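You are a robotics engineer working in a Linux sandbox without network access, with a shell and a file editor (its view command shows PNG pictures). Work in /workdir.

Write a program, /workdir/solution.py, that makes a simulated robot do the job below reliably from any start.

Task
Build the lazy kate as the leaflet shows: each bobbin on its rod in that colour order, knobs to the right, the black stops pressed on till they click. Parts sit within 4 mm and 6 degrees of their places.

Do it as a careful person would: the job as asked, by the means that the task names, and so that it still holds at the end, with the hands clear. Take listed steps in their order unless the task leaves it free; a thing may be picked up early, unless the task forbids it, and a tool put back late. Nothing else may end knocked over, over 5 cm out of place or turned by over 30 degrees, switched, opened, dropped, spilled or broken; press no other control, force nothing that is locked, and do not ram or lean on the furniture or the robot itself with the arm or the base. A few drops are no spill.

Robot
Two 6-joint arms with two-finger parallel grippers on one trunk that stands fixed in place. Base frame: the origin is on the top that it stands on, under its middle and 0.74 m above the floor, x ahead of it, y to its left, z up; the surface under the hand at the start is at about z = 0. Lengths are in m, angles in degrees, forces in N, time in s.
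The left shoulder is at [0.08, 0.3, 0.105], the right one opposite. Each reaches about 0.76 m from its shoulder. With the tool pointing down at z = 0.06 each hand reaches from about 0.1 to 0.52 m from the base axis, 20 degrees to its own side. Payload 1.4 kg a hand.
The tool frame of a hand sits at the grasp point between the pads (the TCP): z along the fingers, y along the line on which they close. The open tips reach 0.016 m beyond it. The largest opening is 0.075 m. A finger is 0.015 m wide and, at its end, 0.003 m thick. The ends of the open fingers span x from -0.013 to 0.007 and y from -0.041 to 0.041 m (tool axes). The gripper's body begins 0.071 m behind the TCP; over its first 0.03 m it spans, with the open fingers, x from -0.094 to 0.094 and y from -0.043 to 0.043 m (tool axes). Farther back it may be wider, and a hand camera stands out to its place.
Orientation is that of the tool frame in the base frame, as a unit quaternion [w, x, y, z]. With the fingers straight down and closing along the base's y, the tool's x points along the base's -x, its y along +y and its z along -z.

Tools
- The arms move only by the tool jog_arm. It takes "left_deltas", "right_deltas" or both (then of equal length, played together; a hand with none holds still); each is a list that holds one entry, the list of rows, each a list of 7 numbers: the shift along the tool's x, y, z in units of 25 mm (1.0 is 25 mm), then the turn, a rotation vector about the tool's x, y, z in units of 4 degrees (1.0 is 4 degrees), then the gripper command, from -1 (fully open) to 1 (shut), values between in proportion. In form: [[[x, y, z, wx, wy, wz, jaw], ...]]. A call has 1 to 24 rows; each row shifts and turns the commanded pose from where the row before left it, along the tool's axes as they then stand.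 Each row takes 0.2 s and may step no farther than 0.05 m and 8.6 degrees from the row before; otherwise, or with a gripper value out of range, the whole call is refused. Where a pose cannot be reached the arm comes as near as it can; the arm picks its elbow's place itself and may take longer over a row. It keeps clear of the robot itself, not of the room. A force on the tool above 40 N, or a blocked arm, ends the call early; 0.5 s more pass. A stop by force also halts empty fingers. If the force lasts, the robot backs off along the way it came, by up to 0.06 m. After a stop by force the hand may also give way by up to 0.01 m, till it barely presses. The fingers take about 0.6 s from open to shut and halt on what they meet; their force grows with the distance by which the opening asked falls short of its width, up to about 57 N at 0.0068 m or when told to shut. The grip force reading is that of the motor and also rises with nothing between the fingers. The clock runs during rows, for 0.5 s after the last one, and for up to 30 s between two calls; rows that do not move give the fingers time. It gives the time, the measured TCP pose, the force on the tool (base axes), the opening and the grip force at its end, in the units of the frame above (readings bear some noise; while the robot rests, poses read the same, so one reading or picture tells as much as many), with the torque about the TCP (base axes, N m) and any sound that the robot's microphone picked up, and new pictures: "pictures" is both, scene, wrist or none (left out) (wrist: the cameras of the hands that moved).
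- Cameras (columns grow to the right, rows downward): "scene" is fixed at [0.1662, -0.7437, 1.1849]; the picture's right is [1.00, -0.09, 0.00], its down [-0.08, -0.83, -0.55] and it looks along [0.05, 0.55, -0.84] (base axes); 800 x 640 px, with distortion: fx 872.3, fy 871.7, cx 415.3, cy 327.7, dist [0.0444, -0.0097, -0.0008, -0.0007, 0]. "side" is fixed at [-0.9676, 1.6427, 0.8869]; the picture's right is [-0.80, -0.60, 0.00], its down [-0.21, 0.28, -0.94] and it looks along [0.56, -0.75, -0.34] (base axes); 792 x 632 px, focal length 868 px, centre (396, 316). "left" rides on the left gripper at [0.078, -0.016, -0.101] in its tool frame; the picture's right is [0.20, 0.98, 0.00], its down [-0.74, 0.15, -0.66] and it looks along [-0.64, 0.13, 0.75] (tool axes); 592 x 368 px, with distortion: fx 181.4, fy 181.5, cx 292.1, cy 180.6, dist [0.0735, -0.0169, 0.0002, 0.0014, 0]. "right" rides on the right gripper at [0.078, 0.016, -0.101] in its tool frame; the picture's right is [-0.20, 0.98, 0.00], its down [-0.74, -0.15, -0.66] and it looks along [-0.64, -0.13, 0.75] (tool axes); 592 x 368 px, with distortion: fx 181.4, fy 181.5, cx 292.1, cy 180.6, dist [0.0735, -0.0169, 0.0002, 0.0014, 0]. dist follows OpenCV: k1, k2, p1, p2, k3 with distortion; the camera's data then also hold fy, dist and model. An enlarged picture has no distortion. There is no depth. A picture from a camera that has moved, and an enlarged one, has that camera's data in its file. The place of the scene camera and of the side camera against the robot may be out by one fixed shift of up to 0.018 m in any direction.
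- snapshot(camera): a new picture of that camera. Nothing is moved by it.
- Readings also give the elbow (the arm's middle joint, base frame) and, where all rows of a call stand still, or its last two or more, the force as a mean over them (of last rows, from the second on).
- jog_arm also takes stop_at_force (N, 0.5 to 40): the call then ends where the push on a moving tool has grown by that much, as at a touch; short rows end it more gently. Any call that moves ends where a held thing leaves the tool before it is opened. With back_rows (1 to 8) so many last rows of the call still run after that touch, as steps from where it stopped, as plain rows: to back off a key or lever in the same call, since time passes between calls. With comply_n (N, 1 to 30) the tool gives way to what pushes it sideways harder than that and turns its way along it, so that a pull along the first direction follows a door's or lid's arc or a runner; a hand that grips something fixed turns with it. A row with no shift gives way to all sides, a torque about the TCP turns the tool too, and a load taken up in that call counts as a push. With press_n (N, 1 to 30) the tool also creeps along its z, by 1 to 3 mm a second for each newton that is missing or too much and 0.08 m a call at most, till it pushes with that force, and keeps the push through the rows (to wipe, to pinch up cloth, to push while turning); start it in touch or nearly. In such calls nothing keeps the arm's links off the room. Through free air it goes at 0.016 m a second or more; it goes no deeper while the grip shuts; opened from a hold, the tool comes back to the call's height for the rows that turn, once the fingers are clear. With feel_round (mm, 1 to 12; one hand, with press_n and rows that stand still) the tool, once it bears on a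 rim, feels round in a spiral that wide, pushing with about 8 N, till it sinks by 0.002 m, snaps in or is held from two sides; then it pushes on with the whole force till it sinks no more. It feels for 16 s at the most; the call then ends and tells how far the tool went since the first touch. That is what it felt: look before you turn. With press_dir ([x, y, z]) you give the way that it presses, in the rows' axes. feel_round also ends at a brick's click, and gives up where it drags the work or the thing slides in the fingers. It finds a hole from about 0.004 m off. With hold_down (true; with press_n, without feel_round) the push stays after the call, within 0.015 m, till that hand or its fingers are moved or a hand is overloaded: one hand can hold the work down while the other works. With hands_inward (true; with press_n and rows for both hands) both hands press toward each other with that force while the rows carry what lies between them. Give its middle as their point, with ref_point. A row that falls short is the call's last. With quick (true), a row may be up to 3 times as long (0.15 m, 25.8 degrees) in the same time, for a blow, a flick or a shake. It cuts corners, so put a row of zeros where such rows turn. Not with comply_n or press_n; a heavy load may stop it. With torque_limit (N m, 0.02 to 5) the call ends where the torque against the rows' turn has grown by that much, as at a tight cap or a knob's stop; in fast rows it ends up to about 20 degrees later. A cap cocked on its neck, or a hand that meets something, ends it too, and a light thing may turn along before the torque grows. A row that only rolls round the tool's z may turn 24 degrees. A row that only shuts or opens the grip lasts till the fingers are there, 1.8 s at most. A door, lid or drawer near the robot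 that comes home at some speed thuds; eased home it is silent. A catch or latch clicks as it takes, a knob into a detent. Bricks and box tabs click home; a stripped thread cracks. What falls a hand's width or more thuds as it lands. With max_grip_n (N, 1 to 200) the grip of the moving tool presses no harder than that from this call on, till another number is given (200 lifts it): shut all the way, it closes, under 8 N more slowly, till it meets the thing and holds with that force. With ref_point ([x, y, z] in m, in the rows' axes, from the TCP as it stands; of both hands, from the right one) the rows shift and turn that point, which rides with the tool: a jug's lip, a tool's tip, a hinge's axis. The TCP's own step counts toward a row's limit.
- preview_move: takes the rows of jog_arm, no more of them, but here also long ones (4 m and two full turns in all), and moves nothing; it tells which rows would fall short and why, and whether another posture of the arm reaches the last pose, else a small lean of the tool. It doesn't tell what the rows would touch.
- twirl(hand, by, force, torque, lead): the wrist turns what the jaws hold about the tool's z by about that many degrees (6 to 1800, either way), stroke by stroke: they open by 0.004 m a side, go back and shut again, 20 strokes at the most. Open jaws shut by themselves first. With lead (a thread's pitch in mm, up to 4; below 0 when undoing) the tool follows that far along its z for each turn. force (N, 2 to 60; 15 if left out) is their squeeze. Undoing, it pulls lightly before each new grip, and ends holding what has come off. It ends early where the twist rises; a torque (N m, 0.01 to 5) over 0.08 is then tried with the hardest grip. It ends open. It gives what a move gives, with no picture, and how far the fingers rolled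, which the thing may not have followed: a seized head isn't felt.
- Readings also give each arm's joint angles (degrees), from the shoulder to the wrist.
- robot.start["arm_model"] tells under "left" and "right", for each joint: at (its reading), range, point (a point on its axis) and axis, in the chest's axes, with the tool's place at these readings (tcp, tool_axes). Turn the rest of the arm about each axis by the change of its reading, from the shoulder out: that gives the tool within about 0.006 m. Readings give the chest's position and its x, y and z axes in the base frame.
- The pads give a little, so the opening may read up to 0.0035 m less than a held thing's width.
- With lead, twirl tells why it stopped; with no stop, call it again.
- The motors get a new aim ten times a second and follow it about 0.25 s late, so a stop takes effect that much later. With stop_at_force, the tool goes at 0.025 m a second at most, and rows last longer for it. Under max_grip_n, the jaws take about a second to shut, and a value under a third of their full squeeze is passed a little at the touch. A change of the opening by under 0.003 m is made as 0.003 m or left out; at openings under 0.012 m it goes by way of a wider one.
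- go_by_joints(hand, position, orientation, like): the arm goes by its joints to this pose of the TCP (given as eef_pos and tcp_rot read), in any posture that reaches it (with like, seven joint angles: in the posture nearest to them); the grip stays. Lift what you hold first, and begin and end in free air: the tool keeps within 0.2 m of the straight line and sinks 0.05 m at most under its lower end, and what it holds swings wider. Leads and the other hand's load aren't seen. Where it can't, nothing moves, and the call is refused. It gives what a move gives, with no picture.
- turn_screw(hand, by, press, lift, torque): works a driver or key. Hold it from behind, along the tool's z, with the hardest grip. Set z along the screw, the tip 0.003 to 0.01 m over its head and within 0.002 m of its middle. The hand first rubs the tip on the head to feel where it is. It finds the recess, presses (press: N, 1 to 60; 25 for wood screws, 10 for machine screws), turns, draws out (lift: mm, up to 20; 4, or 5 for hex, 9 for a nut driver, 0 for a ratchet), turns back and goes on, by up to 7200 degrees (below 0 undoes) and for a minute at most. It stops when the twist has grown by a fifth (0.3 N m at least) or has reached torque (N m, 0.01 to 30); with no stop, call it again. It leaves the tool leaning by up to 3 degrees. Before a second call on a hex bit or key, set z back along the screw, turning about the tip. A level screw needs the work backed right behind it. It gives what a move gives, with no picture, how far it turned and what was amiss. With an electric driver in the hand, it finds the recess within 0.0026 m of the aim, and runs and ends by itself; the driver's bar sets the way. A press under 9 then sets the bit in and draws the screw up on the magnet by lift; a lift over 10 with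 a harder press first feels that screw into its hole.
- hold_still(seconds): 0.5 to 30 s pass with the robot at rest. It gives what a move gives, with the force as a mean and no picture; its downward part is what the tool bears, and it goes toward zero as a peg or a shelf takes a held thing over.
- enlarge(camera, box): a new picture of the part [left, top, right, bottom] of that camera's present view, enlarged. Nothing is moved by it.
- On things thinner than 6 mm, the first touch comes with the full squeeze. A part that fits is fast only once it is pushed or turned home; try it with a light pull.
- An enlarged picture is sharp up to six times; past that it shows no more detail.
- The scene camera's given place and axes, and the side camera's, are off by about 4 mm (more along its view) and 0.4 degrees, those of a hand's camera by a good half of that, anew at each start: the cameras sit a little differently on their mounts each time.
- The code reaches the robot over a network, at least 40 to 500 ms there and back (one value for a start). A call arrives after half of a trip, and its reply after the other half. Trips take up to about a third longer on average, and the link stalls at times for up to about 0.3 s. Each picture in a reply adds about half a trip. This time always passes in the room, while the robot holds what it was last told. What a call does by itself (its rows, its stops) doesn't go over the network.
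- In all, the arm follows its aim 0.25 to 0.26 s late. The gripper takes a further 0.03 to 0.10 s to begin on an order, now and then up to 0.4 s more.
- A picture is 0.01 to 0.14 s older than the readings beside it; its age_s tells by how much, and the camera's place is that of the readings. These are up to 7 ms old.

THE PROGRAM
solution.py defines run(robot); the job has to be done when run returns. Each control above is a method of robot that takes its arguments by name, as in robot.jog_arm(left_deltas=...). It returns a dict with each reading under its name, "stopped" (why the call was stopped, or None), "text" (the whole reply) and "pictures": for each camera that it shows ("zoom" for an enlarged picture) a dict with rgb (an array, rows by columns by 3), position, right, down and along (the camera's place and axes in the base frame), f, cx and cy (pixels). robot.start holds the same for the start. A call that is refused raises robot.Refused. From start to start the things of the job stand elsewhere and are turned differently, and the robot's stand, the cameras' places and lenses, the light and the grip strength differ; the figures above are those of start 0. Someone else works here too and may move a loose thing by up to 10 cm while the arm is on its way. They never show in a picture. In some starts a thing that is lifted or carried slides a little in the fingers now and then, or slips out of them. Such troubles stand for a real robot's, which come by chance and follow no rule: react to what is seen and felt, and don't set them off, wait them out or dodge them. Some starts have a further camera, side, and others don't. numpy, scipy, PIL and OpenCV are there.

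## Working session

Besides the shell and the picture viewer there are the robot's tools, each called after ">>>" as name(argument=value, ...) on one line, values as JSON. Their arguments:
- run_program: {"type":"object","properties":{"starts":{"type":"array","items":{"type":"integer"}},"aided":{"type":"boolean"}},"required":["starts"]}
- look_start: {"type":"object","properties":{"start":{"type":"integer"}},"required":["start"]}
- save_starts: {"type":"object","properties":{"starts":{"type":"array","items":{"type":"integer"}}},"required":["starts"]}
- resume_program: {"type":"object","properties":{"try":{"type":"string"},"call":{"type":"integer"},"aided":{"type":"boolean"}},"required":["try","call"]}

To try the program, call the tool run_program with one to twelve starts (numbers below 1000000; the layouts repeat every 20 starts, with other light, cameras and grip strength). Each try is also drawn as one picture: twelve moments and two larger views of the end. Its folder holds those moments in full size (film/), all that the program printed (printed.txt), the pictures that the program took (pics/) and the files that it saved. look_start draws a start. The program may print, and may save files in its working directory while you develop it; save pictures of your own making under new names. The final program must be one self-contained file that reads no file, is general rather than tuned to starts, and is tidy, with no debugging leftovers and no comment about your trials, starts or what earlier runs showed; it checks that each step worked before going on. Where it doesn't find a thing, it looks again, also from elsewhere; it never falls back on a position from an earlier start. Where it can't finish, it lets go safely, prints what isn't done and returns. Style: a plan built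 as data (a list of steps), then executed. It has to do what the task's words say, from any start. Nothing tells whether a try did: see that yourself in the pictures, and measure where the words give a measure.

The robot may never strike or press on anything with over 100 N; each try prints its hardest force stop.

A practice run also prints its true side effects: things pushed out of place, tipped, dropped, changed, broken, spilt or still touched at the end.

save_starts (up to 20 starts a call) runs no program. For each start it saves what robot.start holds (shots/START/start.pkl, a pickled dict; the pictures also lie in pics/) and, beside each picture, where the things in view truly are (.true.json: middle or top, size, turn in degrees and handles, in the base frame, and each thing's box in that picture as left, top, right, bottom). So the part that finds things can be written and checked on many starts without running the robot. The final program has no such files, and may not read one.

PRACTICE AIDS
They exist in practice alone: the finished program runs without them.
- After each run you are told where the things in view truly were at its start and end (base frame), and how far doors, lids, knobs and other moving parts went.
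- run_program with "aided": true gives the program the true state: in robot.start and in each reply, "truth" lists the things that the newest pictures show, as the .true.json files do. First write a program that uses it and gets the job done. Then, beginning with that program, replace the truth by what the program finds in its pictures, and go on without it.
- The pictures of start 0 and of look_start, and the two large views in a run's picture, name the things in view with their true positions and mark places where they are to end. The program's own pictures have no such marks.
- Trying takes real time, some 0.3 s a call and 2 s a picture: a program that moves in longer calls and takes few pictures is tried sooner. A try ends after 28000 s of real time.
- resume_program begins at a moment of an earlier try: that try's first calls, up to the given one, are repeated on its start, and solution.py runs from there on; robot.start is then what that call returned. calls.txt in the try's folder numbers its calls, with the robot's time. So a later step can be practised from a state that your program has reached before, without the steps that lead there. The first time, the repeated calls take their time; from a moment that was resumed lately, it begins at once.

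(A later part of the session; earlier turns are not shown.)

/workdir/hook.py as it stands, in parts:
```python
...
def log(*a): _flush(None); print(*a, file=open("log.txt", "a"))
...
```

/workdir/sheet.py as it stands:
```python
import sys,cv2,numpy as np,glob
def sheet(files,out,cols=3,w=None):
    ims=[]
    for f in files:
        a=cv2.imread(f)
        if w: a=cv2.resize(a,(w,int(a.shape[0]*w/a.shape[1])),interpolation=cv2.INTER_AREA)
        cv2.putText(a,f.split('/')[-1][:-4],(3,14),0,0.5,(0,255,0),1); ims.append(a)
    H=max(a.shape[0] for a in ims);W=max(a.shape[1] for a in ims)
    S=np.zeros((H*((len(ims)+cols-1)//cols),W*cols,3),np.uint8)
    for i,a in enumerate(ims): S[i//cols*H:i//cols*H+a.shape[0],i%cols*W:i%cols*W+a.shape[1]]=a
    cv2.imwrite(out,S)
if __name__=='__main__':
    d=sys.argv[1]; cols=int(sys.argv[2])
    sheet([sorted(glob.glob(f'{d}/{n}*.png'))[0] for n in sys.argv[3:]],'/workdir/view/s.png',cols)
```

```bash
cd /workdir; cat src/c_parts.py; cat t23.py; cat lg.sh; ls runs | tail -15
```

```text
# ---------------------------------------------------------------- the parts and the gripper

MAT_TOP, BASE_TOP = 8, 10
SLOT_X, SLOT_Y, SLOT_FLOOR = 12, 51, -2
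POST_X, POST_FLOOR = -107, -5.5
HOLE_PITCH, HOLE_Z = 68, 12
ROD_TIP = 141


def base_shape():
    shape = Shape().box((0, 0, -0.1), (248, 144, 19.8), "base").ring((POST_X, 0, 9.8), Z, 6.3, True)
    for y in (-SLOT_Y, SLOT_Y):
        for s in (-1, 1):
            shape.line((SLOT_X - 100.3, y + s * 6.3, 9.8), (SLOT_X + 100.3, y + s * 6.3, 9.8), -s * Y)
            shape.line((SLOT_X + s * 100.3, y - 6.3, 9.8), (SLOT_X + s * 100.3, y + 6.3, 9.8), -s * X)
    return shape


def board_shape():
    shape = Shape().box((0, 0, -0.1), (199.8, 12, 61.8), "board")
    for x in (-HOLE_PITCH, 0, HOLE_PITCH):
        for y in (-6, 6):
            shape.ring((x, y, HOLE_Z), Y, 3.4, True)
    return shape


def bobbin_shape(colour):
    shape = Shape().lathe(Y, [(-37.4, 20), (-22.5, 22), (22.5, 22), (37.4, 20)], colour, (0, 3))
    for s in (-1, 1):
        shape.lathe(Y, [(s * 37.4, 27), (s * 41.6, 27), (s * 42.6, 26)], "flange", (0, 2))
        shape.ring((0, s * 42.6, 0), Y, 4.1, True)
    return shape


def rod_shape():
    """Its origin is the middle of the knob."""
    shape = Shape().lathe(Y, [(-12, 8), (-9, 11), (9, 11), (12, 9)], "knob")
    return shape.lathe(Y, [(12, 3), (ROD_TIP - 4.8, 3), (ROD_TIP, 0.4)], "steel", (0, 2))


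def stop_shape():
    return Shape().lathe(Y, [(-9.6, 11), (5.6, 11), (9.6, 8)], "stop").ring((0, -9.6, 0), Y, 2.8, True)


def post_shape():
    """Its origin is the middle of the foot."""
    shape = Shape().lathe(Z, [(0, 4.9), (1, 5.9), (67.5, 5.9), (68.5, 4.9)], "post", (1, 2))
    return shape.hoop((0, 0, 77.5), X, 8.8, 1.3, "brass")


def tray_shape():
    """The mat with the cradles that the parts come in; its origin is on the table."""
    shape = Shape().box((2, 0, 5), (282, 851, 6), "mat", False).box((2, 0, 3.5), (290, 860, 7), "rail", False)

    def cradle(x, y, size):
        shape.box((x, y, MAT_TOP + size[2] / 2), size, "rail")

    for s in (-1, 1):
        shape.line((2 + s * 141, -420, MAT_TOP), (2 + s * 141, 420, MAT_TOP))
        shape.line((-135, s * 425.5, MAT_TOP), (139, s * 425.5, MAT_TOP))
        for x in (-87.8, 2.2, 92.2):
            cradle(x + s * 21, 165, (5.8, 92, 4.2))
        for x in (-97.8, -42.8, 12.2):
            cradle(x + s * 10.5, 265, (3.8, 20, 2.2))
        for y in (335, 395):
            cradle(2, y + s * 10.4, (120, 7, 11.1))
    cradle(92, 265, (31.7, 31.7, 17.3))
    cradle(2, -261.7, (194, 8, 19.3))
    cradle(2, -377.8, (194, 8, 11.3))
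    return shape


# Cross sections of a finger: height, front, back, inner face, outer face.
FINGER = [(16, 7, -5.2, 0, 3), (-10.5, 7.35, -29, 1, 7.5), (-40, 7.75, -55, 2, 19.2),
          (-48, 8, -72, 2.3, 23), (-55, 8, -96, 2.5, 23), (-65, 8, -96, 3, 23)]


@lru_cache(maxsize=64)
def gripper_shape(opening):
    shape = Shape()
    for s in (-1, 1):
        sections = [[(x, s * (opening / 2 + y), z) for x in (front, back) for y in (inner, outer)]
                    for z, front, back, inner, outer in FINGER]
        for lower, upper in zip(sections, sections[1:]):
            shape.solid(lower + upper, "finger")
        tip, bend, root = sections[:3]
        for a, b in ((tip[1], bend[1]), (bend[1], root[1]), (tip[0], tip[1]), (tip[0], tip[2]), (tip[2], bend[2])):
            shape.line(a, b)
    shape.box((-43, 0, -72), (110, max(92, opening + 46), 28), SCREEN, False)
    shape.box((-44, 0, -140), (62, 62, 110), SCREEN, False)
    return shape.box((30, 0, -122), (90, 46, 16), SCREEN, False).box((86, 0, -110), (30, 64, 30), SCREEN, False)


def link_shape(joints):
    """The upper arm, the forearm and the wrist: the room to leave them, and the core that hides things."""
    shape, ball = Shape(), np.vstack([np.eye(3), -np.eye(3), SIGNS / np.sqrt(3)])
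    for radii, material in (((55, 100, 60, 50, 35), AIR), ((45, 55, 35, 30, 30), SCREEN)):
        balls = [joint / MM + radius * ball for joint, radius in zip(joints[1:], radii)]
        for a, b in zip(balls, balls[1:]):
            shape.solid(np.vstack([a, b]), material)
    return shape


def surroundings_shape():
    """Room that is left to the things round the tray."""
    shape = Shape().solid([(x, y, z) for x, z in ((150, 0), (275, 270), (400, 0)) for y in (-350, 350)], AIR)
    return shape.box((0, 565, 55), (400, 200, 110), AIR, False).box((0, -565, 33), (400, 200, 66), AIR, False)


def mast_shape():
    """Room that is left to the mast between the arms."""
    return Shape().solid(np.vstack([circle(x * X + z * Z, Z, 62, 8)[0] for x, z in ((0, 0), (0, 100), (-130, 400))]), AIR)
from t20 import *
def case(run):
    n=sorted(int(f[-7:-4]) for f in glob.glob(f'runs/{run}/state_*.pkl'))[-1]
    j=job_at(run,n); name=[k for k in ('right board','left board') if not j.parts[k].lodged()][0]
    return j,j.parts[name]
if __name__=='__main__':
  for s in (122,126,130):
    j,p=case(f'020_start{s}'); print(s,p.name,tw(inv(j.base.T)@p.T))
    out=[]
    for x,lean,flip,roll in product(range(-90,91,30),(0,20,-20,35,-35),(0,180),(0,15,-15)):
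        for kind,w,G in (('face',12,turn(X,flip)@shift(x,0,22)@turn(X,roll)@aim(0,0,lean)),('wide',62,turn(X,flip+90)@shift(x)@turn(X,roll)@turn(Z,-90)@tip_grasp(3,90,lean))):
            for hand in j.hands:
                t=j.suit(hand,p,Hold(w,G),[p.T],3,42)
                out.append((round(t.rating) if np.isfinite(t.rating) else -999,kind,hand.name,x,lean,flip,roll,t))
    out.sort(key=lambda o:-o[0])
    for o in out[:8]+[o for o in out if o[6]==0][:6]: print('  ',o[:7],why(j,o[7].hand,p,p.T@o[7].grasp,o[7].hold.opening))
#!/bin/bash
# lg.sh run from to : compact log between two call numbers
awk -v a=$2 -v b=$3 '/^#/{n=substr($1,2)+0} n>=a && n<=b' runs/$1/log.txt | grep -v ^TRUTH | sed -e 's/ t=[0-9.]*//; s/  */ /g; s/\[ /[/g; s/ \]/]/g' | cut -c1-${4:-150}
022_start126
023_start129
024_start130
025_start140
025_start141
025_start142
025_start143
025_start144
025_start145
025_start146
025_start147
025_start148
025_start149
025_start150
025_start151
```

```bash
cd /workdir; d=runs/025_start147; ls $d | head -50; grep -n "MISCHIEF\|sought\|WAY\|SETBACK\|post" $d/log*.txt | tail -40 | cut -c1-250
```

```text
calls.txt
film
film.png
fit
log.txt
looks
pics
printed.txt
rec.pkl
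solution.py
start.pkl
state_012.pkl
state_046.pkl
state_084.pkl
state_113.pkl
state_150.pkl
state_167.pkl
state_227.pkl
state_255.pkl
state_272.pkl
state_296.pkl
state_323.pkl
state_340.pkl
state_406.pkl
state_471.pkl
state_542.pkl
state_667.pkl
state_671.pkl
truth.pkl
1:PLANNED {6: ('middle rod', 0.701545709854111), 14: ('near stop', 0.1384867452568285), 15: ('post', 0.20345127577833216)}
230:MISCHIEF drop middle rod 178 [ 323.4 -213.8   57.5] 0.7
232:SETBACK start the middle rod dropped
255:sought middle rod [ 328.6 -220.4   30.5] [ 329.6 -220.7   31.9] [0.0, 1.0, 0.0] 0.36 0.8209302325581396
477:sought far stop [221.  265.6  17.3] [271.9 266.8  16.9] [-0.03, 1.0, 0.01] -0.83 0.7102803738317757
542:sought middle stop [327.3 263.5  13.2] [327.  266.9  17.1] [-0.04, 1.0, -0.01] -0.96 0.7737003058103975
596:MISCHIEF drop near stop 488 [239.  242.7  56.5] 0.14
598:SETBACK press the near stop on dropped
619:sought near stop [219.5 263.3  13.9] [215.3 266.   17.5] [0.01, 1.0, -0.01] -0.99 0.8161993769470405
655:approach post [(25, 31), (77, 93)] [0.3 0.3]
665:MISCHIEF drop post 554 [391.9 206.1  93.8] 0.2
667:SETBACK plant the guide post dropped
668:LOST post [392.4 209.4 143.6] False
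672:TRUTH 559 99887 yarn guide post [364. 270.  23.] None
689:sought post [363.4 267.8  19.3] [362.7 265.9  23.6] [-0.95, -0.0, -0.3] -0.3 0.7749360613810742
690:WAY [('left', 39, 12, 0, 8)] [ 43.1 232.   -4.1   0.  -90.    0. ]
693:approach post [(51, 54), (101, 128)] [0.7 0.9]
711:set down post [ -0.8   2.   -0.1   0.   -0.6 180. ] -0.8051374861420962
714:WAY [('left', 36, 12, 0, 7)] [  0.1 232.1 -10.    0.    0.   30. ]
718:approach post [(33, 57), (83, 139)] [0.9 3.6]
748:set down post [   8.8   -0.4    2.2    7.4   -0.6 -179.7] 0.9615235122766297
755:approach post [(33, 41), (88, 119)] [3.2 3. ]
789:line up post [3.1 1.2] [0.6 0.1] [(60, 87), (39, 78)]
807:line up post [2.8 0.5] [0.4 0.2] [(63, 87), (41, 81)]
824:check post [ 0.2 -0.1 -0.  -1.2 -0.4 -1.8] [(50, 81), (25, 56)]
829:check post [ 0.6 -0.3  0.1 -1.1 -0.1 -3.1] [(68, 94), (47, 73)]
830:=== checkpoint 667 15 plant the guide post t=1408.1 real=4706
851:check post [ 0.6 -0.3  0.1 -1.1 -0.2 -3.5] [(43, 56), (34, 56)]
```

```bash
cd /workdir; sed -n 455,545p runs/025_start147/log.txt | cut -c1-220
```

```text
#349 t=687.9  | l12 at [326.7 272.9  58.2] off [-1.4 -1.8 -0.3  0.2  0.1  0.3] F [ 0.  -0.6  1.5] w 36.3
#351 fit 1.2s surprise 3.3 bas:49/58,17/17 lefboa:23/27 farsto:18/36,106/143
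#351 fit 0.3s surprise 0.1 
approach far stop [(18, 36), (106, 143)] [0.3 1.3]
#352 t=694.2  | l13 at [318.2 303.7 149.5] off [-1.7 -3.5 -0.4 -0.4  0.1 -0.1] F [ 1.8 -0.6  1.2] w 4.8
TRUTH 353 57 rod stop [329. 270.  19.] None
#353 fit 0.3s surprise 2.1 bas:40/41 midsto:12/18
#355 t=700.3  | l16 at [285.4 263.8 149.6] off [-0.2 -3.2 -0.4 -0.1  0.1  0.3] F [-2.4  0.1 -1.5] w 4.8
#356 fit 0.8s surprise 2.0 bas:84/99 lefboa:69/81 teabob:46/49 yelbob:20/27
#358 t=706.8  | l16 at [319.  223.6 149.8] off [-0.9 -2.9 -0.4 -0.1 -0.1 -0.1] F [ 2.8 -0.3  0.7] w 4.8
#359 fit 0.5s surprise 1.2 midsto:9/17
#361 fit 0.3s surprise 0.7 bas:87/97 rigboa:25/29 nearod:19/20 pos:13/19
#363 t=724.8  | l24 at [211.4 296.7 151.6] off [-0.5 -4.2 -0.2 -0.3 -0.2  0.4] F [0.4 0.4 0.7] w 4.8
#364 t=726.4  | l4 at [213.  301.9 150.6] off [-0.9 -4.2  0.6 -0.3  0.   0.7] F [1.2 0.  1.6] w 4.8
#365 fit 0.4s surprise 1.7 bas:16/17
#367 t=732.0  | l15 at [178.8 262.8 150.1] off [-1.2 -2.5  0.1 -0.3 -0.3 -0.2] F [ 0.2 -0.7  1.1] w 4.8
#368 fit 0.6s surprise 1.7 bas:114/128 rigboa:24/27 lefboa:65/73 teabob:31/38 yelbob:44/57 redbob:37/42
#370 t=738.2  | l16 at [212.7 220.5 150. ] off [-1.1 -4.8 -0.4 -0.2 -0.   0.1] F [ 2.  -0.2  1.6] w 4.8
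#371 fit 0.3s surprise 2.1 midsto:9/16 neasto:11/18
#373 fit 0.2s surprise 0.6 bas:89/97 rigboa:23/28 nearod:18/20 pos:12/19
fits [(63, np.float64(0.73)), (74, np.float64(0.77)), (74, np.float64(0.67)), (68, np.float64(0.75)), (18, np.float64(0.52)), (9, np.float64(0.48)), (16, np.float64(0.5)), (18, np.float64(0.52))]
fits [(70, np.float64(0.71)), (21, np.float64(0.51))]
sought far stop [221.  265.6  17.3] [271.9 266.8  16.9] [-0.03, 1.0, 0.01] -0.83 0.7102803738317757
#375 t=757.0  | l24 at [215.9 263.7 150. ] off [-1.5 -3.1 -0.9  0.1  0.2  0.6] F [-2.1 -0.5 -1.8] w 35.7
#376 t=760.6  | l14 at [268.6 270.7  58.8] off [-2.3 -5.   1.5  0.1  0.2  0.5] F [-0.2  0.   1.5] w 35.7
#378 fit 0.8s surprise 4.4 bas:46/51,4/4 lefboa:14/21 farsto:22/34,99/130 midsto:24/37,110/146 neasto:27/42,44/59
#378 fit 0.2s surprise 0.2 farsto:24/36,111/144
approach far stop [(22, 34), (99, 130)] [0.9 0.2]
#379 t=764.4  | l5 at [271.  270.5  29.8] off [-0.8 -3.7  0.2  0.1 -0.1  0.5] F [ 0.3 -1.9  1.6] w 35.7
#380 t=765.5  | l1 at [271.  271.4  28.2] off [-1.7 -5.6 -0.7 -0.1  0.2  0.5] F [-2.5 -1.  -0.5] w 35.7
#381 t=766.5  | l1 at [272.7 273.8  29.2] off [-0.9 -5.  -0.1 -0.3  0.1  0.7] F [-2.4 -1.1  0.1] w 35.7
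#382 t=767.9  | l2 at [270.8 273.5  29.6] off [-2.8 -5.3  0.3 -0.4  0.6  0.4] F [-2.3 -1.3 -0.4] w 20.4
#383 t=769.5  | l4 at [269.6 270.9  54.2] off [-1.1 -2.7 -1.2  0.1 -0.2 -0. ] F [-1.5  0.2 -2.2] w 20.1
#385 fit 1.2s surprise 3.6 bas:142/159 lefboa:40/47 farsto:91/102,60/71 midsto:7/103,2/67
#386 t=775.9  | l14 at [389.3 106.7  70.2] off [-1.  -3.4  0.7 -0.3 -0.  -0. ] F [ 1.  -0.2  1.9] w 20.1
#388 fit 0.8s surprise 2.6 bas:139/172,208/219 rigboa:13/18,27/38 lefboa:73/92,80/115 teabob:13/15,41/42 yelbob:13/19,45/57 redbob:26/29,3/5 farsto:24/32,87/101
#389 t=779.3  | l4 at [388.6  90.4  70.2] off [-2.7 -3.4  0.2 -0.2  0.3 -0. ] F [-3.3  1.3 -0.1] w 20.1
#390 fit 0.4s surprise 4.2 bas:169/179 rigboa:25/33 lefboa:82/119 teabob:38/40 yelbob:58/66 farsto:77/100
#391 t=781.4  | l1 at [390.4  92.1  69.6] off [-2.4 -4.1 -0.3 -0.2  0.3  0.2] F [ 2.3 -0.2  0.9] w 20.1
#392 t=782.4  | l1 at [390.7  92.8  69.6] off [-2.5 -4.3 -0.7 -0.2  0.5  0.4] F [-0.6  0.2 -0.8] w 20.1
#393 t=783.4  | l1 at [391.5  93.1  70.1] off [-1.9 -4.5 -0.5 -0.3  0.5  0.5] F [-1.8  0.  -1.1] w 20.1
line up far stop [2.3 0.5] [0.7 0.3] [(77, 100)]
#394 t=785.8  | l8 at [390.   80.7  70.1] off [-3.  -1.4 -0.3  0.4  0.2  0.2] F [-3.5  1.4 -1. ] w 20.1
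#395 fit 0.6s surprise 1.3 bas:159/169 rigboa:18/29 lefboa:84/125 teabob:42/46 yelbob:55/62 farsto:69/101
#395 fit 0.1s surprise 0.2 farsto:68/100
on tip [-0.7  5.8 -0.2  0.5  0.   0.2] [-0.8 -0.1 -0.3 -0.4  0.  -0.3] [(69, 101)]
#396 t=789.2  | l6 at [390.1  74.7  71.1] off [ -3.8  19.  -10.3   5.7   1.5   3. ] F [-3.2 11.1 -1.8] w 20.1 | r6 at [391.7 -72.7  71. ] off [ -7.8 -23.3  -7.6  -6.4   1.3  -2. ] F [  0.  -10.2  -1.1] w 20.1
#397 t=790.9  | l4 at [390.   73.7  71.5] off [ -4.5  28.1 -16.1   8.2   2.    4.5] F [ 1.3 11.4  0.5] w 20.1 | r4 at [391.6 -71.7  71.4] off [-10.3 -34.4 -12.1  -9.4   1.8  -2.9] F [ -2.6 -13.3  -1.7] w 20.1
#398 t=792.5  | l4 at [390.8  72.   72.3] off [ -4.   36.3 -21.9  10.6   2.6   6. ] F [-3.5 16.7 -1.4] w 20.1 | r4 at [392.2 -71.6  72. ] off [-11.7 -46.1 -17.  -12.5   2.6  -4. ] F [ -4.  -16.8  -2.2] w 20.1
#399 t=794.1  | l4 at [390.5  70.1  72.2] off [ -4.1  44.  -28.9  13.1   3.2   7.5] F [-1.3 19.8 -3.3] w 20.1 | r4 at [392.7 -70.3  72.2] off [-12.9 -56.3 -22.9 -15.4   3.3  -4.9] F [  3.5 -17.3   1.6] w 20.1 <heard: sna
#400 t=796.4  | l7 at [390.   74.4  69.4] off [-1.4 -0.7 -0.6  0.7 -0.2  0.4] F [-1.7  3.4  0.3] w 20.1 | r7 at [392.5 -75.9  71. ] off [-1.2 -1.4  0.3 -0.7 -0.5 -0. ] F [-2.5 -2.7 -1.9] w 20.1
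#401 t=797.8  | l2 at [389.9  73.9  69.7] off [-1.5 -1.2 -0.3  0.6 -0.3  0.3] F [0.8 0.  0.2] w 34.2
#402 t=799.2  | l3 at [385.1  70.9  98.6] off [ 0.4 -3.5 -0.3 -0.3 -0.4 -0.3] F [ 1.8 -0.1 -1.1] w 34.2
#403 t=800.7  | r2 at [392.5 -75.6  71.2] off [-1.2 -1.1  0.5 -0.7 -0.5 -0. ] F [-0.8 -0.9 -0.7] w 33.9
#404 t=802.3  | r4 at [390.6 -75.4 100.1] off [-1.5  0.2 -1.  -0.1  0.   0.2] F [ 0.8  0.5 -1.5] w 33.9
#406 fit 2.0s surprise 4.0 bas:163/174,188/213 rigboa:45/56,109/124 lefboa:136/176,34/55 teabob:71/91,49/77 yelbob:83/99,53/80 redbob:31/42 farrod:71/82 midrod:3/7,80/93 farsto:90/103
check far stop [-0.2 -0.5 -1.5 -0.1 -0.   0.2] [(90, 103), (0, 0)]
check far rod [-0.1 -2.7 -0.4  0.1  0.   0.5] [(0, 0), (71, 82)]
=== checkpoint 406 12 press the far stop on t=802.3 real=2352
#407 t=808.9  | r6 at [321.4 -75.7 100.7] off [-3.3 -1.2  0.5  0.1  0.1  0.6] F [2.3 1.7 1.1] w 36.9
#409 fit 1.6s surprise 3.6 bas:122/157,154/193 rigboa:71/88,146/177 lefboa:11/22,34/54 teabob:15/19,35/63 yelbob:31/37,92/127 redbob:25/33,57/76 farrod:35/37,82/99 midrod:29/36,98/117 nearod:35/42,68/83
approach middle rod [(29, 36), (98, 117)] [0.4 0.5]
#410 t=813.3  | r5 at [322.3 -75.2  73.2] off [-2.4 -0.2  2.  -0.1  0.2  0.2] F [-0.1  0.2  1.3] w 36.9
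#411 t=814.3  | r1 at [323.8 -75.8  69.1] off [-2.7 -1.   0.2 -0.2  0.3 -0. ] F [2.5 1.9 0.8] w 36.9
#412 t=815.4  | r1 at [324.2 -75.3  69.5] off [-2.8 -1.  -0.  -0.1  0.3  0.1] F [-1.5 -1.1 -1.2] w 36.9
#413 t=816.8  | r2 at [325.1 -74.8  69.2] off [-1.9 -0.5 -0.3  0.  -0.2 -0.1] F [2.8 1.9 0.8] w 20.1
#414 t=821.2  | l16 at [269.7 269.8  59.3] off [-1.9 -4.1  0.1  0.2  0.3  0.3] F [-0.1  0.3  1.6] w 34.2
#416 fit 1.4s surprise 3.0 bas:45/51,4/4 lefboa:13/21 midsto:5/37,10/146 neasto:27/43,42/58
#416 fit 0.3s surprise 1.5 midsto:8/38,24/156
approach middle stop [(5, 37), (10, 146)] [0.7 0.1]
#417 t=827.7  | l13 at [262.1 303.1 149.8] off [-2.2 -4.3  0.3 -0.4  0.1 -0.1] F [ 2.5 -0.3  1.5] w 4.5
#418 fit 0.3s surprise 2.3 bas:22/23 neasto:11/18
#420 t=833.5  | l15 at [229.  265.  150.2] off [-1.5 -3.2  0.4 -0.2  0.2 -0.4] F [-0.7  0.  -0.9] w 4.5
#421 fit 0.6s surprise 1.7 bas:110/122 rigboa:16/19 lefboa:82/93 teabob:39/53 yelbob:36/44 redbob:20/28 farsto:13/18
#423 t=840.3  | l16 at [263.6 224.4 151.6] off [-1.  -3.2  1.3 -0.2 -0.1 -0.2] F [ 1.8 -0.9  0.8] w 4.5
#424 fit 0.6s surprise 1.3 
#426 fit 0.3s surprise 0.4 bas:91/97 rigboa:19/33 lefboa:18/28 teabob:39/51 yelbob:11/16 farrod:16/22 pos:13/19
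#428 t=863.5  | l24 at [292.3 294.9 151.8] off [-2.  -3.1 -0.6 -0.3  0.3  0.6] F [-1.4 -1.1 -1.1] w 4.5
#429 t=865.4  | l5 at [317.6 300.3 151.2] off [-2.1 -3.4  1.4 -0.3  0.2  0.3] F [1.5 0.4 2. ] w 4.5
#430 fit 0.3s surprise 2.2 bas:38/41
#432 t=871.3  | l15 at [283.5 259.8 150.8] off [-2.1 -4.   1.1 -0.1  0.1 -0.3] F [-1.4 -0.6 -0.7] w 4.5
#433 fit 0.9s surprise 1.4 bas:86/100 lefboa:75/84 teabob:47/54 yelbob:21/31 farsto:17/22
#435 t=878.1  | l16 at [317.8 219.6 151.5] off [-2.  -3.4  1.5 -0.1  0.2 -0.5] F [-1.2 -0.5 -1.5] w 4.5
#436 fit 0.5s surprise 0.9 
#438 fit 0.3s surprise 0.4 bas:92/97 rigboa:19/33 lefboa:17/28 teabob:38/50 yelbob:12/17 farrod:16/22 pos:12/19
fits [(129, np.float64(0.78)), (127, np.float64(0.78)), (85, np.float64(0.66)), (36, np.float64(0.51)), (-1, np.float64(0.39)), (7, np.float64(0.41)), (-3, np.float64(0.37)), (21, np.float64(0.46))]
fits [(126, np.float64(0.77)), (42, np.float64(0.52))]
sought middle stop [327.3 263.5  13.2] [327.  266.9  17.1] [-0.04, 1.0, -0.01] -0.96 0.7737003058103975
#440 t=904.9  | l24 at [287.4 267.3 152.7] off [-1.1 -3.1  1.2  0.4  0.2  0.3] F [-2.6 -0.4 -1.6] w 36.3
#441 t=908.6  | l14 at [325.9 271.5  58.5] off [-0.6 -3.7  1.3  0.2  0.   0.3] F [ 0.1 -0.4  2. ] w 36.3
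#443 fit 1.0s surprise 1.8 bas:53/64,17/17 lefboa:25/28
```

```bash
cd /workdir; sed -n 748,855p runs/025_start147/log.txt | cut -c1-200
```

```text
set down post [   8.8   -0.4    2.2    7.4   -0.6 -179.7] 0.9615235122766297
#627 t=1332.4  | l2 at [307.  230.4  62.1] off [-0.2  0.7  1.5  0.3 -0.7  0. ] F [-0.1 -0.6  0.7] w 24.3
#628 t=1334.7  | l7 at [306.6 230.5 123.8] off [-0.4  0.7 -0.4 -0.4 -0.3 -0.3] F [ 0.2 -0.5 -1.6] w 24.3
#629 t=1340.9  | l24 at [312.1 239.4 147.9] off [ 0.6  1.5  0.1  0.1 -0.8 -0.4] F [-2.2  0.4 -2.4] w 24.3
#630 t=1342.1  | l2 at [311.5 240.1 121.4] off [ 0.   2.2  0.4  0.1 -0.5 -0.3] F [ 1.  -0.1  0.9] w 24.3
#632 fit 1.2s surprise 2.8 bas:95/102,98/98 rigboa:20/26 lefboa:36/49 yelbob:19/24 redbob:24/31 midsto:17/18 neasto:19/23
#632 fit 0.2s surprise 1.3 
approach post [(33, 41), (88, 119)] [3.2 3. ]
#633 t=1347.4  | l10 at [314.1 241.4  61. ] off [ 0.3  1.1  1.6 -0.2 -0.5  0.4] F [ 1.1 -0.3  1.4] w 24.3
#634 t=1348.4  | l1 at [313.6 239.6  59. ] off [ 0.1  0.1  1.4 -0.2 -0.7  0.2] F [-0.5 -0.2  1.7] w 24.3
#635 t=1349.9  | l2 at [313.3 239.   58.6] off [-0.2 -0.5  1.  -0.3 -0.5  0.1] F [-2.6 -0.3  0.2] w 10.5
#636 t=1351.5  | l4 at [314.7 239.8  83.8] off [ 1.3  0.8 -0.8 -0.2 -0.5  0.4] F [ 0.4 -1.8 -2.6] w 10.5
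#638 fit 1.8s surprise 2.3 bas:114/122 rigboa:13/18 lefboa:50/61 yelbob:26/38 redbob:41/46 midsto:33/39 neasto:35/49 pos:49/82,72/99
#638 fit 0.3s surprise 0.5 pos:50/83,75/101
#639 t=1358.7  | r12 at [ 210.2 -224.6   93.4] off [-1.1 -2.1 -0.1 -0.1  0.  -0.2] F [-1.4  0.7 -0.1] w 4.2
#640 t=1364.1  | l18 at [206.    8.9  99.3] off [ 0.1  1.4  1.2 -0.4 -0.5 -0.1] F [-0.2 -1.7  1.2] w 10.5
#642 fit 1.3s surprise 2.8 bas:155/173,43/52 rigboa:36/47,12/18 lefboa:89/105,10/15 teabob:46/62 yelbob:45/73,2/2 redbob:54/67,14/20 midsto:43/49 neasto:44/50 pos:17/40,13/15
#642 fit 0.1s surprise 0.4 pos:22/40,11/15
#642 fit 0.1s surprise 1.8 pos:14/44,8/15
#642 fit 0.1s surprise 1.8 pos:19/45,11/16
#642 fit 0.2s surprise 1.1 pos:20/42,13/16
#642 fit 0.1s surprise 0.9 pos:20/40,12/15
#642 fit 0.1s surprise 0.8 pos:21/39,11/17
#642 fit 0.1s surprise 2.5 pos:18/40,11/17
#642 fit 0.1s surprise 1.6 pos:21/39,10/20
#642 fit 0.1s surprise 1.0 pos:21/41,12/21
#643 t=1369.2  | l3 at [206.3   7.4  84.9] off [ 0.8  0.3  0.8 -0.2 -0.3 -0.3] F [0.2 0.3 1.2] w 10.5
#645 fit 1.5s surprise 4.0 bas:97/105,146/183 rigboa:41/50,61/76 lefboa:80/103,23/38 yelbob:32/84,2/4 redbob:94/136,55/77 midrod:5/5,9/15 nearod:32/37 neasto:20/22 pos:60/87,39/78
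#645 fit 0.2s surprise 0.6 pos:55/79,41/74
#645 fit 0.3s surprise 3.0 pos:27/86,27/61
#645 fit 0.3s surprise 1.6 pos:31/109,26/63
#645 fit 0.3s surprise 1.8 pos:54/92,44/76
#645 fit 0.3s surprise 1.7 pos:58/83,37/76
#645 fit 0.3s surprise 2.6 pos:47/91,33/73
#645 fit 0.3s surprise 2.8 pos:31/80,25/77
#645 fit 0.3s surprise 2.1 pos:47/90,40/65
#645 fit 0.3s surprise 1.4 pos:44/85,38/67
#646 t=1375.5  | l1 at [205.3   6.8  83.3] off [ 0.8 -0.1  1.   0.1 -0.5 -0.4] F [-0.6  0.1  1.1] w 10.8
#647 t=1376.5  | l1 at [205.8   8.4  81.6] off [ 1.3  1.1 -0.2  0.1 -0.6 -0.4] F [ 1.1 -2.2  0.9] w 10.8
#648 t=1377.5  | l1 at [205.7   8.1  82.3] off [ 1.5  1.3 -0.1  0.2 -0.7 -0.2] F [ 1.  -1.5  0.7] w 10.8
#649 t=1378.5  | l1 at [204.6   7.5  82.2] off [ 0.7  1.  -0.3  0.2 -0.7 -0.3] F [0.2 0.2 0. ] w 10.8
line up post [3.1 1.2] [0.6 0.1] [(60, 87), (39, 78)]
#650 t=1380.8  | l7 at [204.9   7.5  78.6] off [ 0.4  1.1  5.4 -0.  -0.9 -0.3] F [-1.2  3.4 12.7] w 10.8
dipped [-0.2 -0.2 14.1 -0.2 -0.2  0.1]
#651 t=1382.2  | l3 at [205.9   6.5  84.6] off [ 0.6 -0.9  0.6 -0.4 -0.3  0.2] F [-1.   0.6 -1.6] w 10.8
#653 fit 2.1s surprise 3.4 bas:100/106,147/186 rigboa:38/48,58/74 lefboa:84/106,17/34 yelbob:40/83,2/4 redbob:94/124,54/78 midrod:4/4,16/16 nearod:31/36 neasto:23/26 pos:63/87,41/81
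#653 fit 0.3s surprise 0.4 pos:64/87,46/83
#653 fit 0.3s surprise 2.5 pos:37/114,30/67
#653 fit 0.3s surprise 1.9 pos:27/89,25/71
#653 fit 0.2s surprise 1.5 pos:60/94,45/83
#653 fit 0.2s surprise 1.6 pos:50/91,53/82
#653 fit 0.2s surprise 3.2 pos:52/91,48/82
#653 fit 0.2s surprise 2.1 pos:34/90,28/82
#653 fit 0.2s surprise 0.6 pos:54/90,40/73
#653 fit 0.2s surprise 0.6 pos:39/84,36/71
#654 t=1388.8  | l1 at [204.8   8.3  82.3] off [ 0.1  0.1 -0.2 -0.1 -0.5  0.1] F [ 1.6 -2.2  1. ] w 10.5
#655 t=1389.8  | l1 at [204.3   7.9  82.4] off [-0.6  0.2 -0.2 -0.  -0.7  0. ] F [-1.   1.1 -0.6] w 10.5
#656 t=1390.9  | l1 at [206.1   6.9  83.7] off [ 0.6 -0.5  1.  -0.2 -0.7  0.2] F [-1.2  1.2 -1.2] w 10.5
#657 t=1391.9  | l1 at [205.5   7.6  82.6] off [ 0.4 -0.2  0.6 -0.2 -0.7  0.3] F [ 1.1 -2.2  1.1] w 10.5
line up post [2.8 0.5] [0.4 0.2] [(63, 87), (41, 81)]
#658 t=1394.1  | l7 at [204.9   7.4  74. ] off [ 0.1 -0.2  1.6 -0.1 -0.8  0.2] F [0.2 0.8 1.2] w 10.5
dipped [-0.3  0.   9.5  0.1 -0.1 -0.1]
#659 t=1396.0  | l5 at [205.3   7.5  64. ] off [ 0.   0.1  0.5 -0.1 -0.1 -0.1] F [ 0.7 -0.8  0.5] w 10.5
#660 t=1397.8  | l5 at [204.8   8.1  62.9] off [ 2.9 -8.   4.3 -2.3 -1.  -0.2] F [ 1.  -1.9  7.9] w 10.5
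#661 t=1399.0  | l2 at [204.3   7.6  63.7] off [-0.5 -0.5  0.9 -0.4 -0.3 -0.2] F [ 1.7 -3.   2.7] w 10.5
#663 fit 1.4s surprise 2.7 bas:89/95,151/176 rigboa:29/37,57/75 lefboa:81/111,9/17 yelbob:29/60,3/3 redbob:81/92,49/77 nearod:32/36 neasto:20/26 pos:50/81,25/56
#663 fit 0.2s surprise 2.2 pos:35/86,19/59
#663 fit 0.2s surprise 3.1 pos:25/105,17/51
#663 fit 0.3s surprise 2.7 pos:36/83,21/56
#663 fit 0.3s surprise 1.4 pos:51/85,25/56
#663 fit 0.2s surprise 1.8 pos:42/87,19/59
#663 fit 0.3s surprise 3.1 pos:48/78,16/55
#663 fit 0.3s surprise 3.5 pos:35/81,14/57
#663 fit 0.3s surprise 1.0 pos:40/73,25/52
#663 fit 0.3s surprise 1.0 pos:39/70,25/48
#663 fit 0.4s surprise 1.2 pos:46/82,29/58
check post [ 0.2 -0.1 -0.  -1.2 -0.4 -1.8] [(50, 81), (25, 56)]
#664 t=1405.8  | l2 at [204.9   7.5  62.5] off [-0.3 -0.6 -0.4 -0.2 -0.4 -0.2] F [-1.   2.1 -1. ] w 23.7
#665 t=1408.1  | l7 at [204.9   6.7 125.9] off [ 0.1 -0.8 -0.1 -0.3 -0.5 -0.2] F [-1.2  1.9 -2.1] w 23.7
#667 fit 1.9s surprise 3.1 bas:120/125,147/178 rigboa:63/74,56/75 lefboa:84/103,34/54 yelbob:41/87,2/3 redbob:148/191,54/78 nearod:3/3,30/36 neasto:19/21 pos:68/94,47/73
#667 fit 0.4s surprise 1.4 pos:75/96,50/74
check post [ 0.6 -0.3  0.1 -1.1 -0.1 -3.1] [(68, 94), (47, 73)]
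=== checkpoint 667 15 plant the guide post t=1408.1 real=4706
#668 t=1415.4  | l12 at [284.1 207.  130.2] off [ 0.2  0.2  1.9 -0.2 -1.   0. ] F [ 2.8 -0.7  1.5] w 5.4
#669 t=1418.3  | r9 at [ 278.5 -204.2  128.4] off [-3.2 -1.2  0.4  0.   0.1  0.5] F [-2.4 -1.6 -1.5] w 4.2
#671 fit 2.6s surprise 2.0 bas:226/240,205/228 rigboa:81/92,95/113 lefboa:103/117,44/79 teabob:36/43,26/42 yelbob:42/59,41/64 redbob:55/79,58/79 farrod:1/1,26/29 midrod:1/1,34/38 nearod:2/2,47/50 fars
check base [0. 0. 0. 0. 0. 0.] [(226, 240), (205, 228)]
check right board [-0.2  0.1  0.  -0.1  0.  -0. ] [(81, 92), (95, 113)]
#671 fit 0.4s surprise 0.2 lefboa:107/115,54/87
check left board [-0.2 -0.2 -0.2 -0.6  0.   0.1] [(103, 117), (44, 79)]
#671 fit 0.2s surprise 0.4 teabob:35/43,30/41
check teal bobbin [-0.9  1.  -2.1 -0.1 -0.   0. ] [(36, 43), (26, 42)]
#671 fit 0.2s surprise 0.4 yelbob:46/64,47/63
check yellow bobbin [-0.8  2.  -2.1 -0.2 -0.   0. ] [(42, 59), (41, 64)]
#671 fit 0.3s surprise 0.3 redbob:54/80,54/80
check red bobbin [-0.6  1.3 -2.  -0.3  0.  -0.2] [(55, 79), (58, 79)]
check far rod [-0.1 -2.3 -0.6  0.3  0.   0.6] [(1, 1), (26, 29)]
check middle rod [-0.9 -2.1 -0.4  0.4  0.   0.2] [(1, 1), (34, 38)]
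check near rod [-0.8 -0.6 -0.6  0.3  0.   0.1] [(2, 2), (47, 50)]
check far stop [-0.4  0.1 -1.1 -0.3 -0.   0.2] [(20, 25), (0, 0)]
check middle stop [-0.5  0.7 -1.1 -0.3  0.  -0.2] [(31, 32), (0, 0)]
check near stop [-0.4  2.2 -0.8 -0.5  0.  -0.3] [(40, 46), (0, 0)]
#671 fit 0.3s surprise 0.9 pos:50/60,30/55
check post [ 0.6 -0.3  0.1 -1.1 -0.2 -3.5] [(43, 56), (34, 56)]
=== checkpoint 671 16 look the kate over t=1418.3 real=4734
```

```bash
cd /workdir; grep -n "class Support" -A28 src/d_vision.py; cat sh2.py; grep TRUTH runs/025_start147/log.txt | tail -5; cat runs/025_start147/printed.txt | tail; ls runs/025_start147/fit | tail -30
```

```text
164:class Support:
165-    """How many of each thing's marks lay on fitting edges, view by view."""
166-
167-    def __init__(self, marks=(), fitting=()):
168-        self.counts = defaultdict(list)
169-        for m, fits in zip(marks, fitting):
170-            for index, thing in enumerate(m.things):
171-                self.counts[thing].append((int(np.sum(fits[m.owner == index])), int(np.sum(m.owner == index))))
172-
173-    def share(self, thing, pick=min):
174-        """The share of fitting marks in the worst (or best) of the views that show the thing well; nan if none does."""
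175-        least = max([15] + [0.25 * total for _, total in self.counts[thing]])
176-        return pick((found / total for found, total in self.counts[thing] if total >= least), default=np.nan)
177-
178-    def overall(self, thing):
179-        found, total = np.sum([(0, 10)] + self.counts[thing], 0)
180-        return found / total
181-
182-    def score(self, thing, toll=0.4):
183-        return sum(found - toll * total for found, total in self.counts[thing])
184-
185-
186-class World:
187-    """All nodes with one joint covariance, corrected by fitting edges to pictures (an iterated Kalman filter)."""
188-
189-    def __init__(self):
190-        self.nodes, self.count, self.cov = [], 0, np.zeros((0, 0))
191-        self.random = np.random.default_rng(0)
192-
import sys
from sheet import sheet
d='/workdir/runs/'+sys.argv[1]+'/fit/'
sheet([d+n+'.png' for n in sys.argv[3:]],'/workdir/view/s.png',int(sys.argv[2]))
TRUTH 184 113 bobbin rod [ 330. -217.   31.] None
TRUTH 353 57 rod stop [329. 270.  19.] None
TRUTH 492 229 rod stop [217. 269.  19.] None
TRUTH 559 99887 yarn guide post [364. 270.  23.] None
start the middle rod: dropped
press the near stop on: dropped
plant the guide post: dropped
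built
632_1left.png
632_1left_r.png
638_0left.png
638_0left_r.png
638_1scene.png
638_1scene_r.png
642_0left.png
642_0left_r.png
642_1right.png
642_1right_r.png
645_0left.png
645_0left_r.png
645_1right.png
645_1right_r.png
653_0left.png
653_0left_r.png
653_1right.png
653_1right_r.png
663_0left.png
663_0left_r.png
663_1right.png
663_1right_r.png
667_0left.png
667_0left_r.png
667_1right.png
667_1right_r.png
671_0left.png
671_0left_r.png
671_1right.png
671_1right_r.png
```

```bash
cd /workdir; python3 sh2.py 025_start147 3 632_1left_r 638_0left_r 645_0left_r 645_1right_r 667_0left_r 667_1right_r
```

```text
(no output)
```

View /workdir/view/s.png

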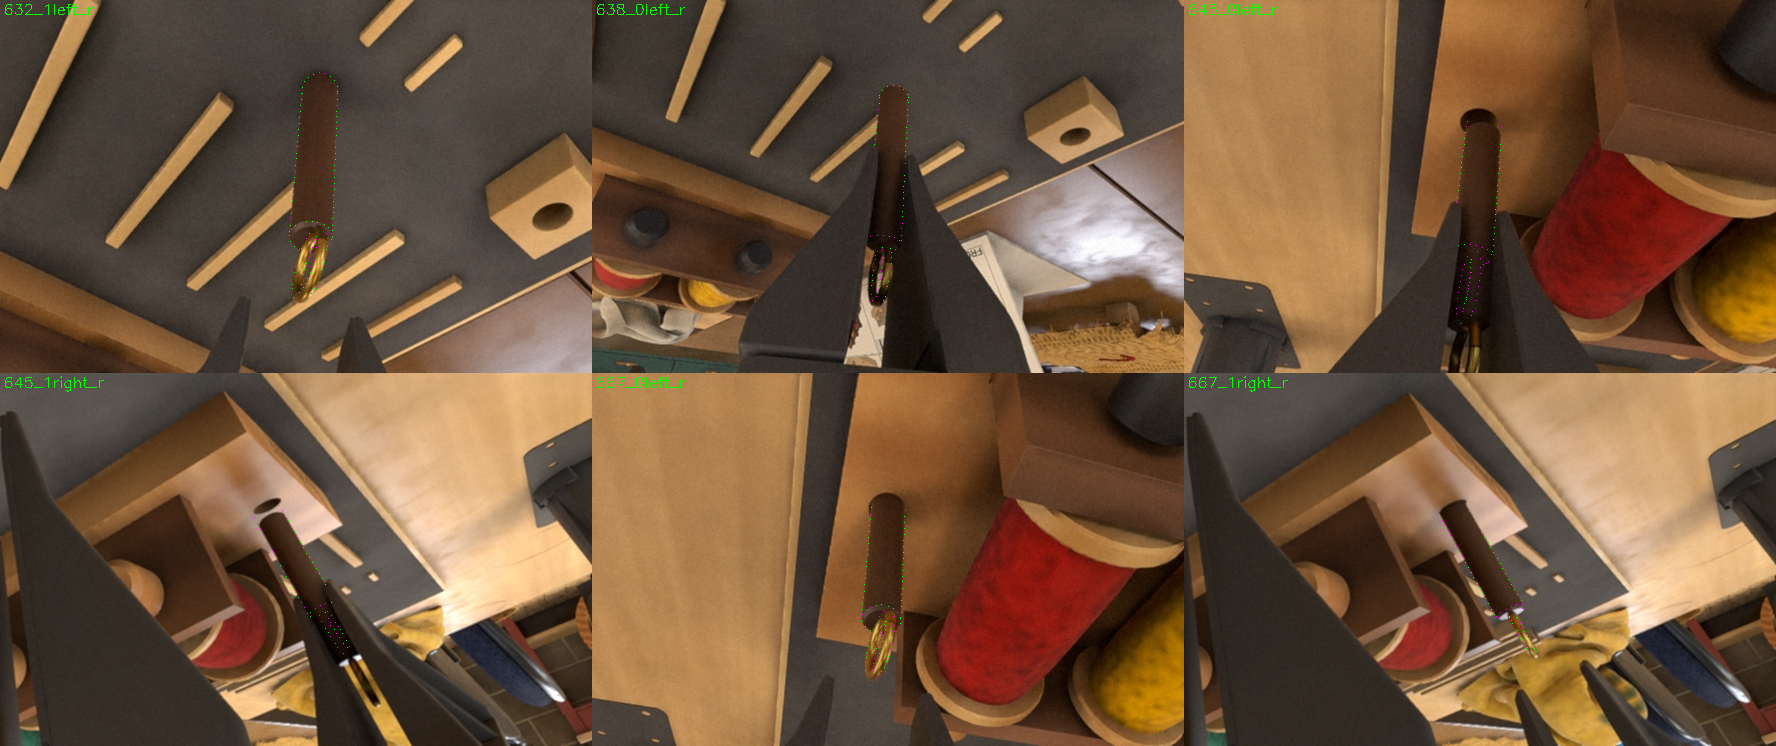

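```bash
cd /workdir; cat > t27.py <<'E'
import re,glob,collections,numpy as np
D=collections.defaultdict(list)
for f in sorted(glob.glob('runs/0[12]*/log.txt')):
    for l in open(f):
        m=re.match(r'approach (.*?) (\[\(.*?\)\]) (.*)',l)
        if m:
            c=np.array(eval(m[2])); 
            if len(c)==2: D[m[1].split()[-1]].append((c[:,0].sum()/(c[:,1].sum()+10),f[5:-8],m[2],m[3]))
for k,v in D.items():
    v.sort(); print(k,len(v),np.percentile([x[0] for x in v],[5,25,50]).round(2))
    for x in v[:9]: print('   %.2f'%x[0],*x[1:])
E
python3 t27.py
```

```text
board 74 [0.65 0.77 0.8 ]
   0.58 025_start149 [(57, 105), (106, 167)] [14.3  3.1]
   0.59 025_start149 [(71, 114), (110, 183)] [7.6 2.1]
   0.59 023_start129 [(65, 80), (71, 140)] [0.9 0.3]
   0.62 020_start129 [(71, 113), (120, 186)] [8.9 2.4]
   0.67 020_start129 [(66, 91), (98, 143)] [5.6 0.5]
   0.69 023_start129 [(73, 106), (125, 171)] [0.7 0.6]
   0.70 023_start129 [(71, 93), (100, 143)] [2.2 2.2]
   0.70 020_start123 [(82, 112), (132, 185)] [0.6 0.2]
   0.73 025_start150 [(88, 115), (137, 184)] [0.4 0.6]
rod 78 [0.78 0.82 0.84]
   0.73 025_start148 [(29, 37), (88, 114)] [0.5 0.3]
   0.75 025_start140 [(29, 36), (94, 117)] [2.1 0.5]
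   0.75 025_start148 [(31, 37), (92, 116)] [1.7 0.5]
   0.78 025_start147 [(29, 36), (98, 117)] [0.4 0.5]
   0.78 024_start130 [(33, 38), (96, 117)] [0.6 0.3]
   0.78 024_start130 [(32, 37), (94, 114)] [0.6 0.7]
   0.78 025_start140 [(28, 36), (98, 115)] [0.6 0.5]
   0.78 025_start150 [(30, 35), (96, 116)] [0.5 0.5]
   0.78 024_start130 [(33, 39), (97, 117)] [1.  1.1]
bobbin 45 [0.76 0.78 0.8 ]
   0.73 024_start130 [(92, 110), (153, 216)] [0.3 0.3]
   0.76 025_start149 [(81, 103), (163, 210)] [0.2 0.1]
   0.76 025_start141 [(82, 101), (161, 210)] [0.2 0. ]
   0.77 025_start144 [(90, 107), (163, 213)] [0.1 0.2]
   0.77 025_start148 [(86, 104), (164, 211)] [0.2 0.2]
   0.77 025_start140 [(91, 109), (167, 216)] [0.4 0.3]
   0.77 025_start142 [(86, 111), (174, 216)] [0.4 0.2]
   0.77 025_start151 [(78, 101), (172, 212)] [0.3 0.3]
   0.78 024_start130 [(89, 110), (170, 213)] [2.5 1.7]
stop 43 [0.15 0.7  0.76]
   0.08 025_start147 [(5, 37), (10, 146)] [0.7 0.1]
   0.11 024_start130 [(6, 35), (14, 139)] [1.2 0.4]
   0.11 025_start141 [(7, 32), (12, 130)] [0.6 0.1]
   0.52 025_start141 [(14, 15), (32, 63)] [3.  0.4]
   0.65 025_start147 [(23, 34), (93, 135)] [0.4 1.3]
   0.65 025_start149 [(20, 29), (84, 121)] [0.4 0.7]
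   0.66 025_start147 [(18, 36), (106, 143)] [0.3 1.3]
   0.66 025_start140 [(20, 34), (99, 136)] [0.3 1.2]
   0.67 025_start142 [(22, 34), (99, 136)] [0.8 0.5]
post 20 [0.3  0.65 0.73]
   0.12 025_start149 [(2, 24), (13, 91)] [0.5 0.3]
   0.31 024_start130 [(17, 34), (28, 99)] [1.9 0.6]
   0.42 025_start151 [(28, 48), (50, 129)] [2.2 1.5]
   0.56 025_start147 [(33, 57), (83, 139)] [0.9 3.6]
   0.60 025_start149 [(19, 23), (53, 88)] [0.8 0.6]
   0.67 025_start144 [(30, 42), (84, 117)] [1.2 1.9]
   0.70 025_start142 [(29, 38), (83, 112)] [0.6 0.7]
   0.71 025_start147 [(33, 41), (88, 119)] [3.2 3. ]
   0.72 025_start142 [(25, 33), (74, 95)] [0.5 1.2]
```

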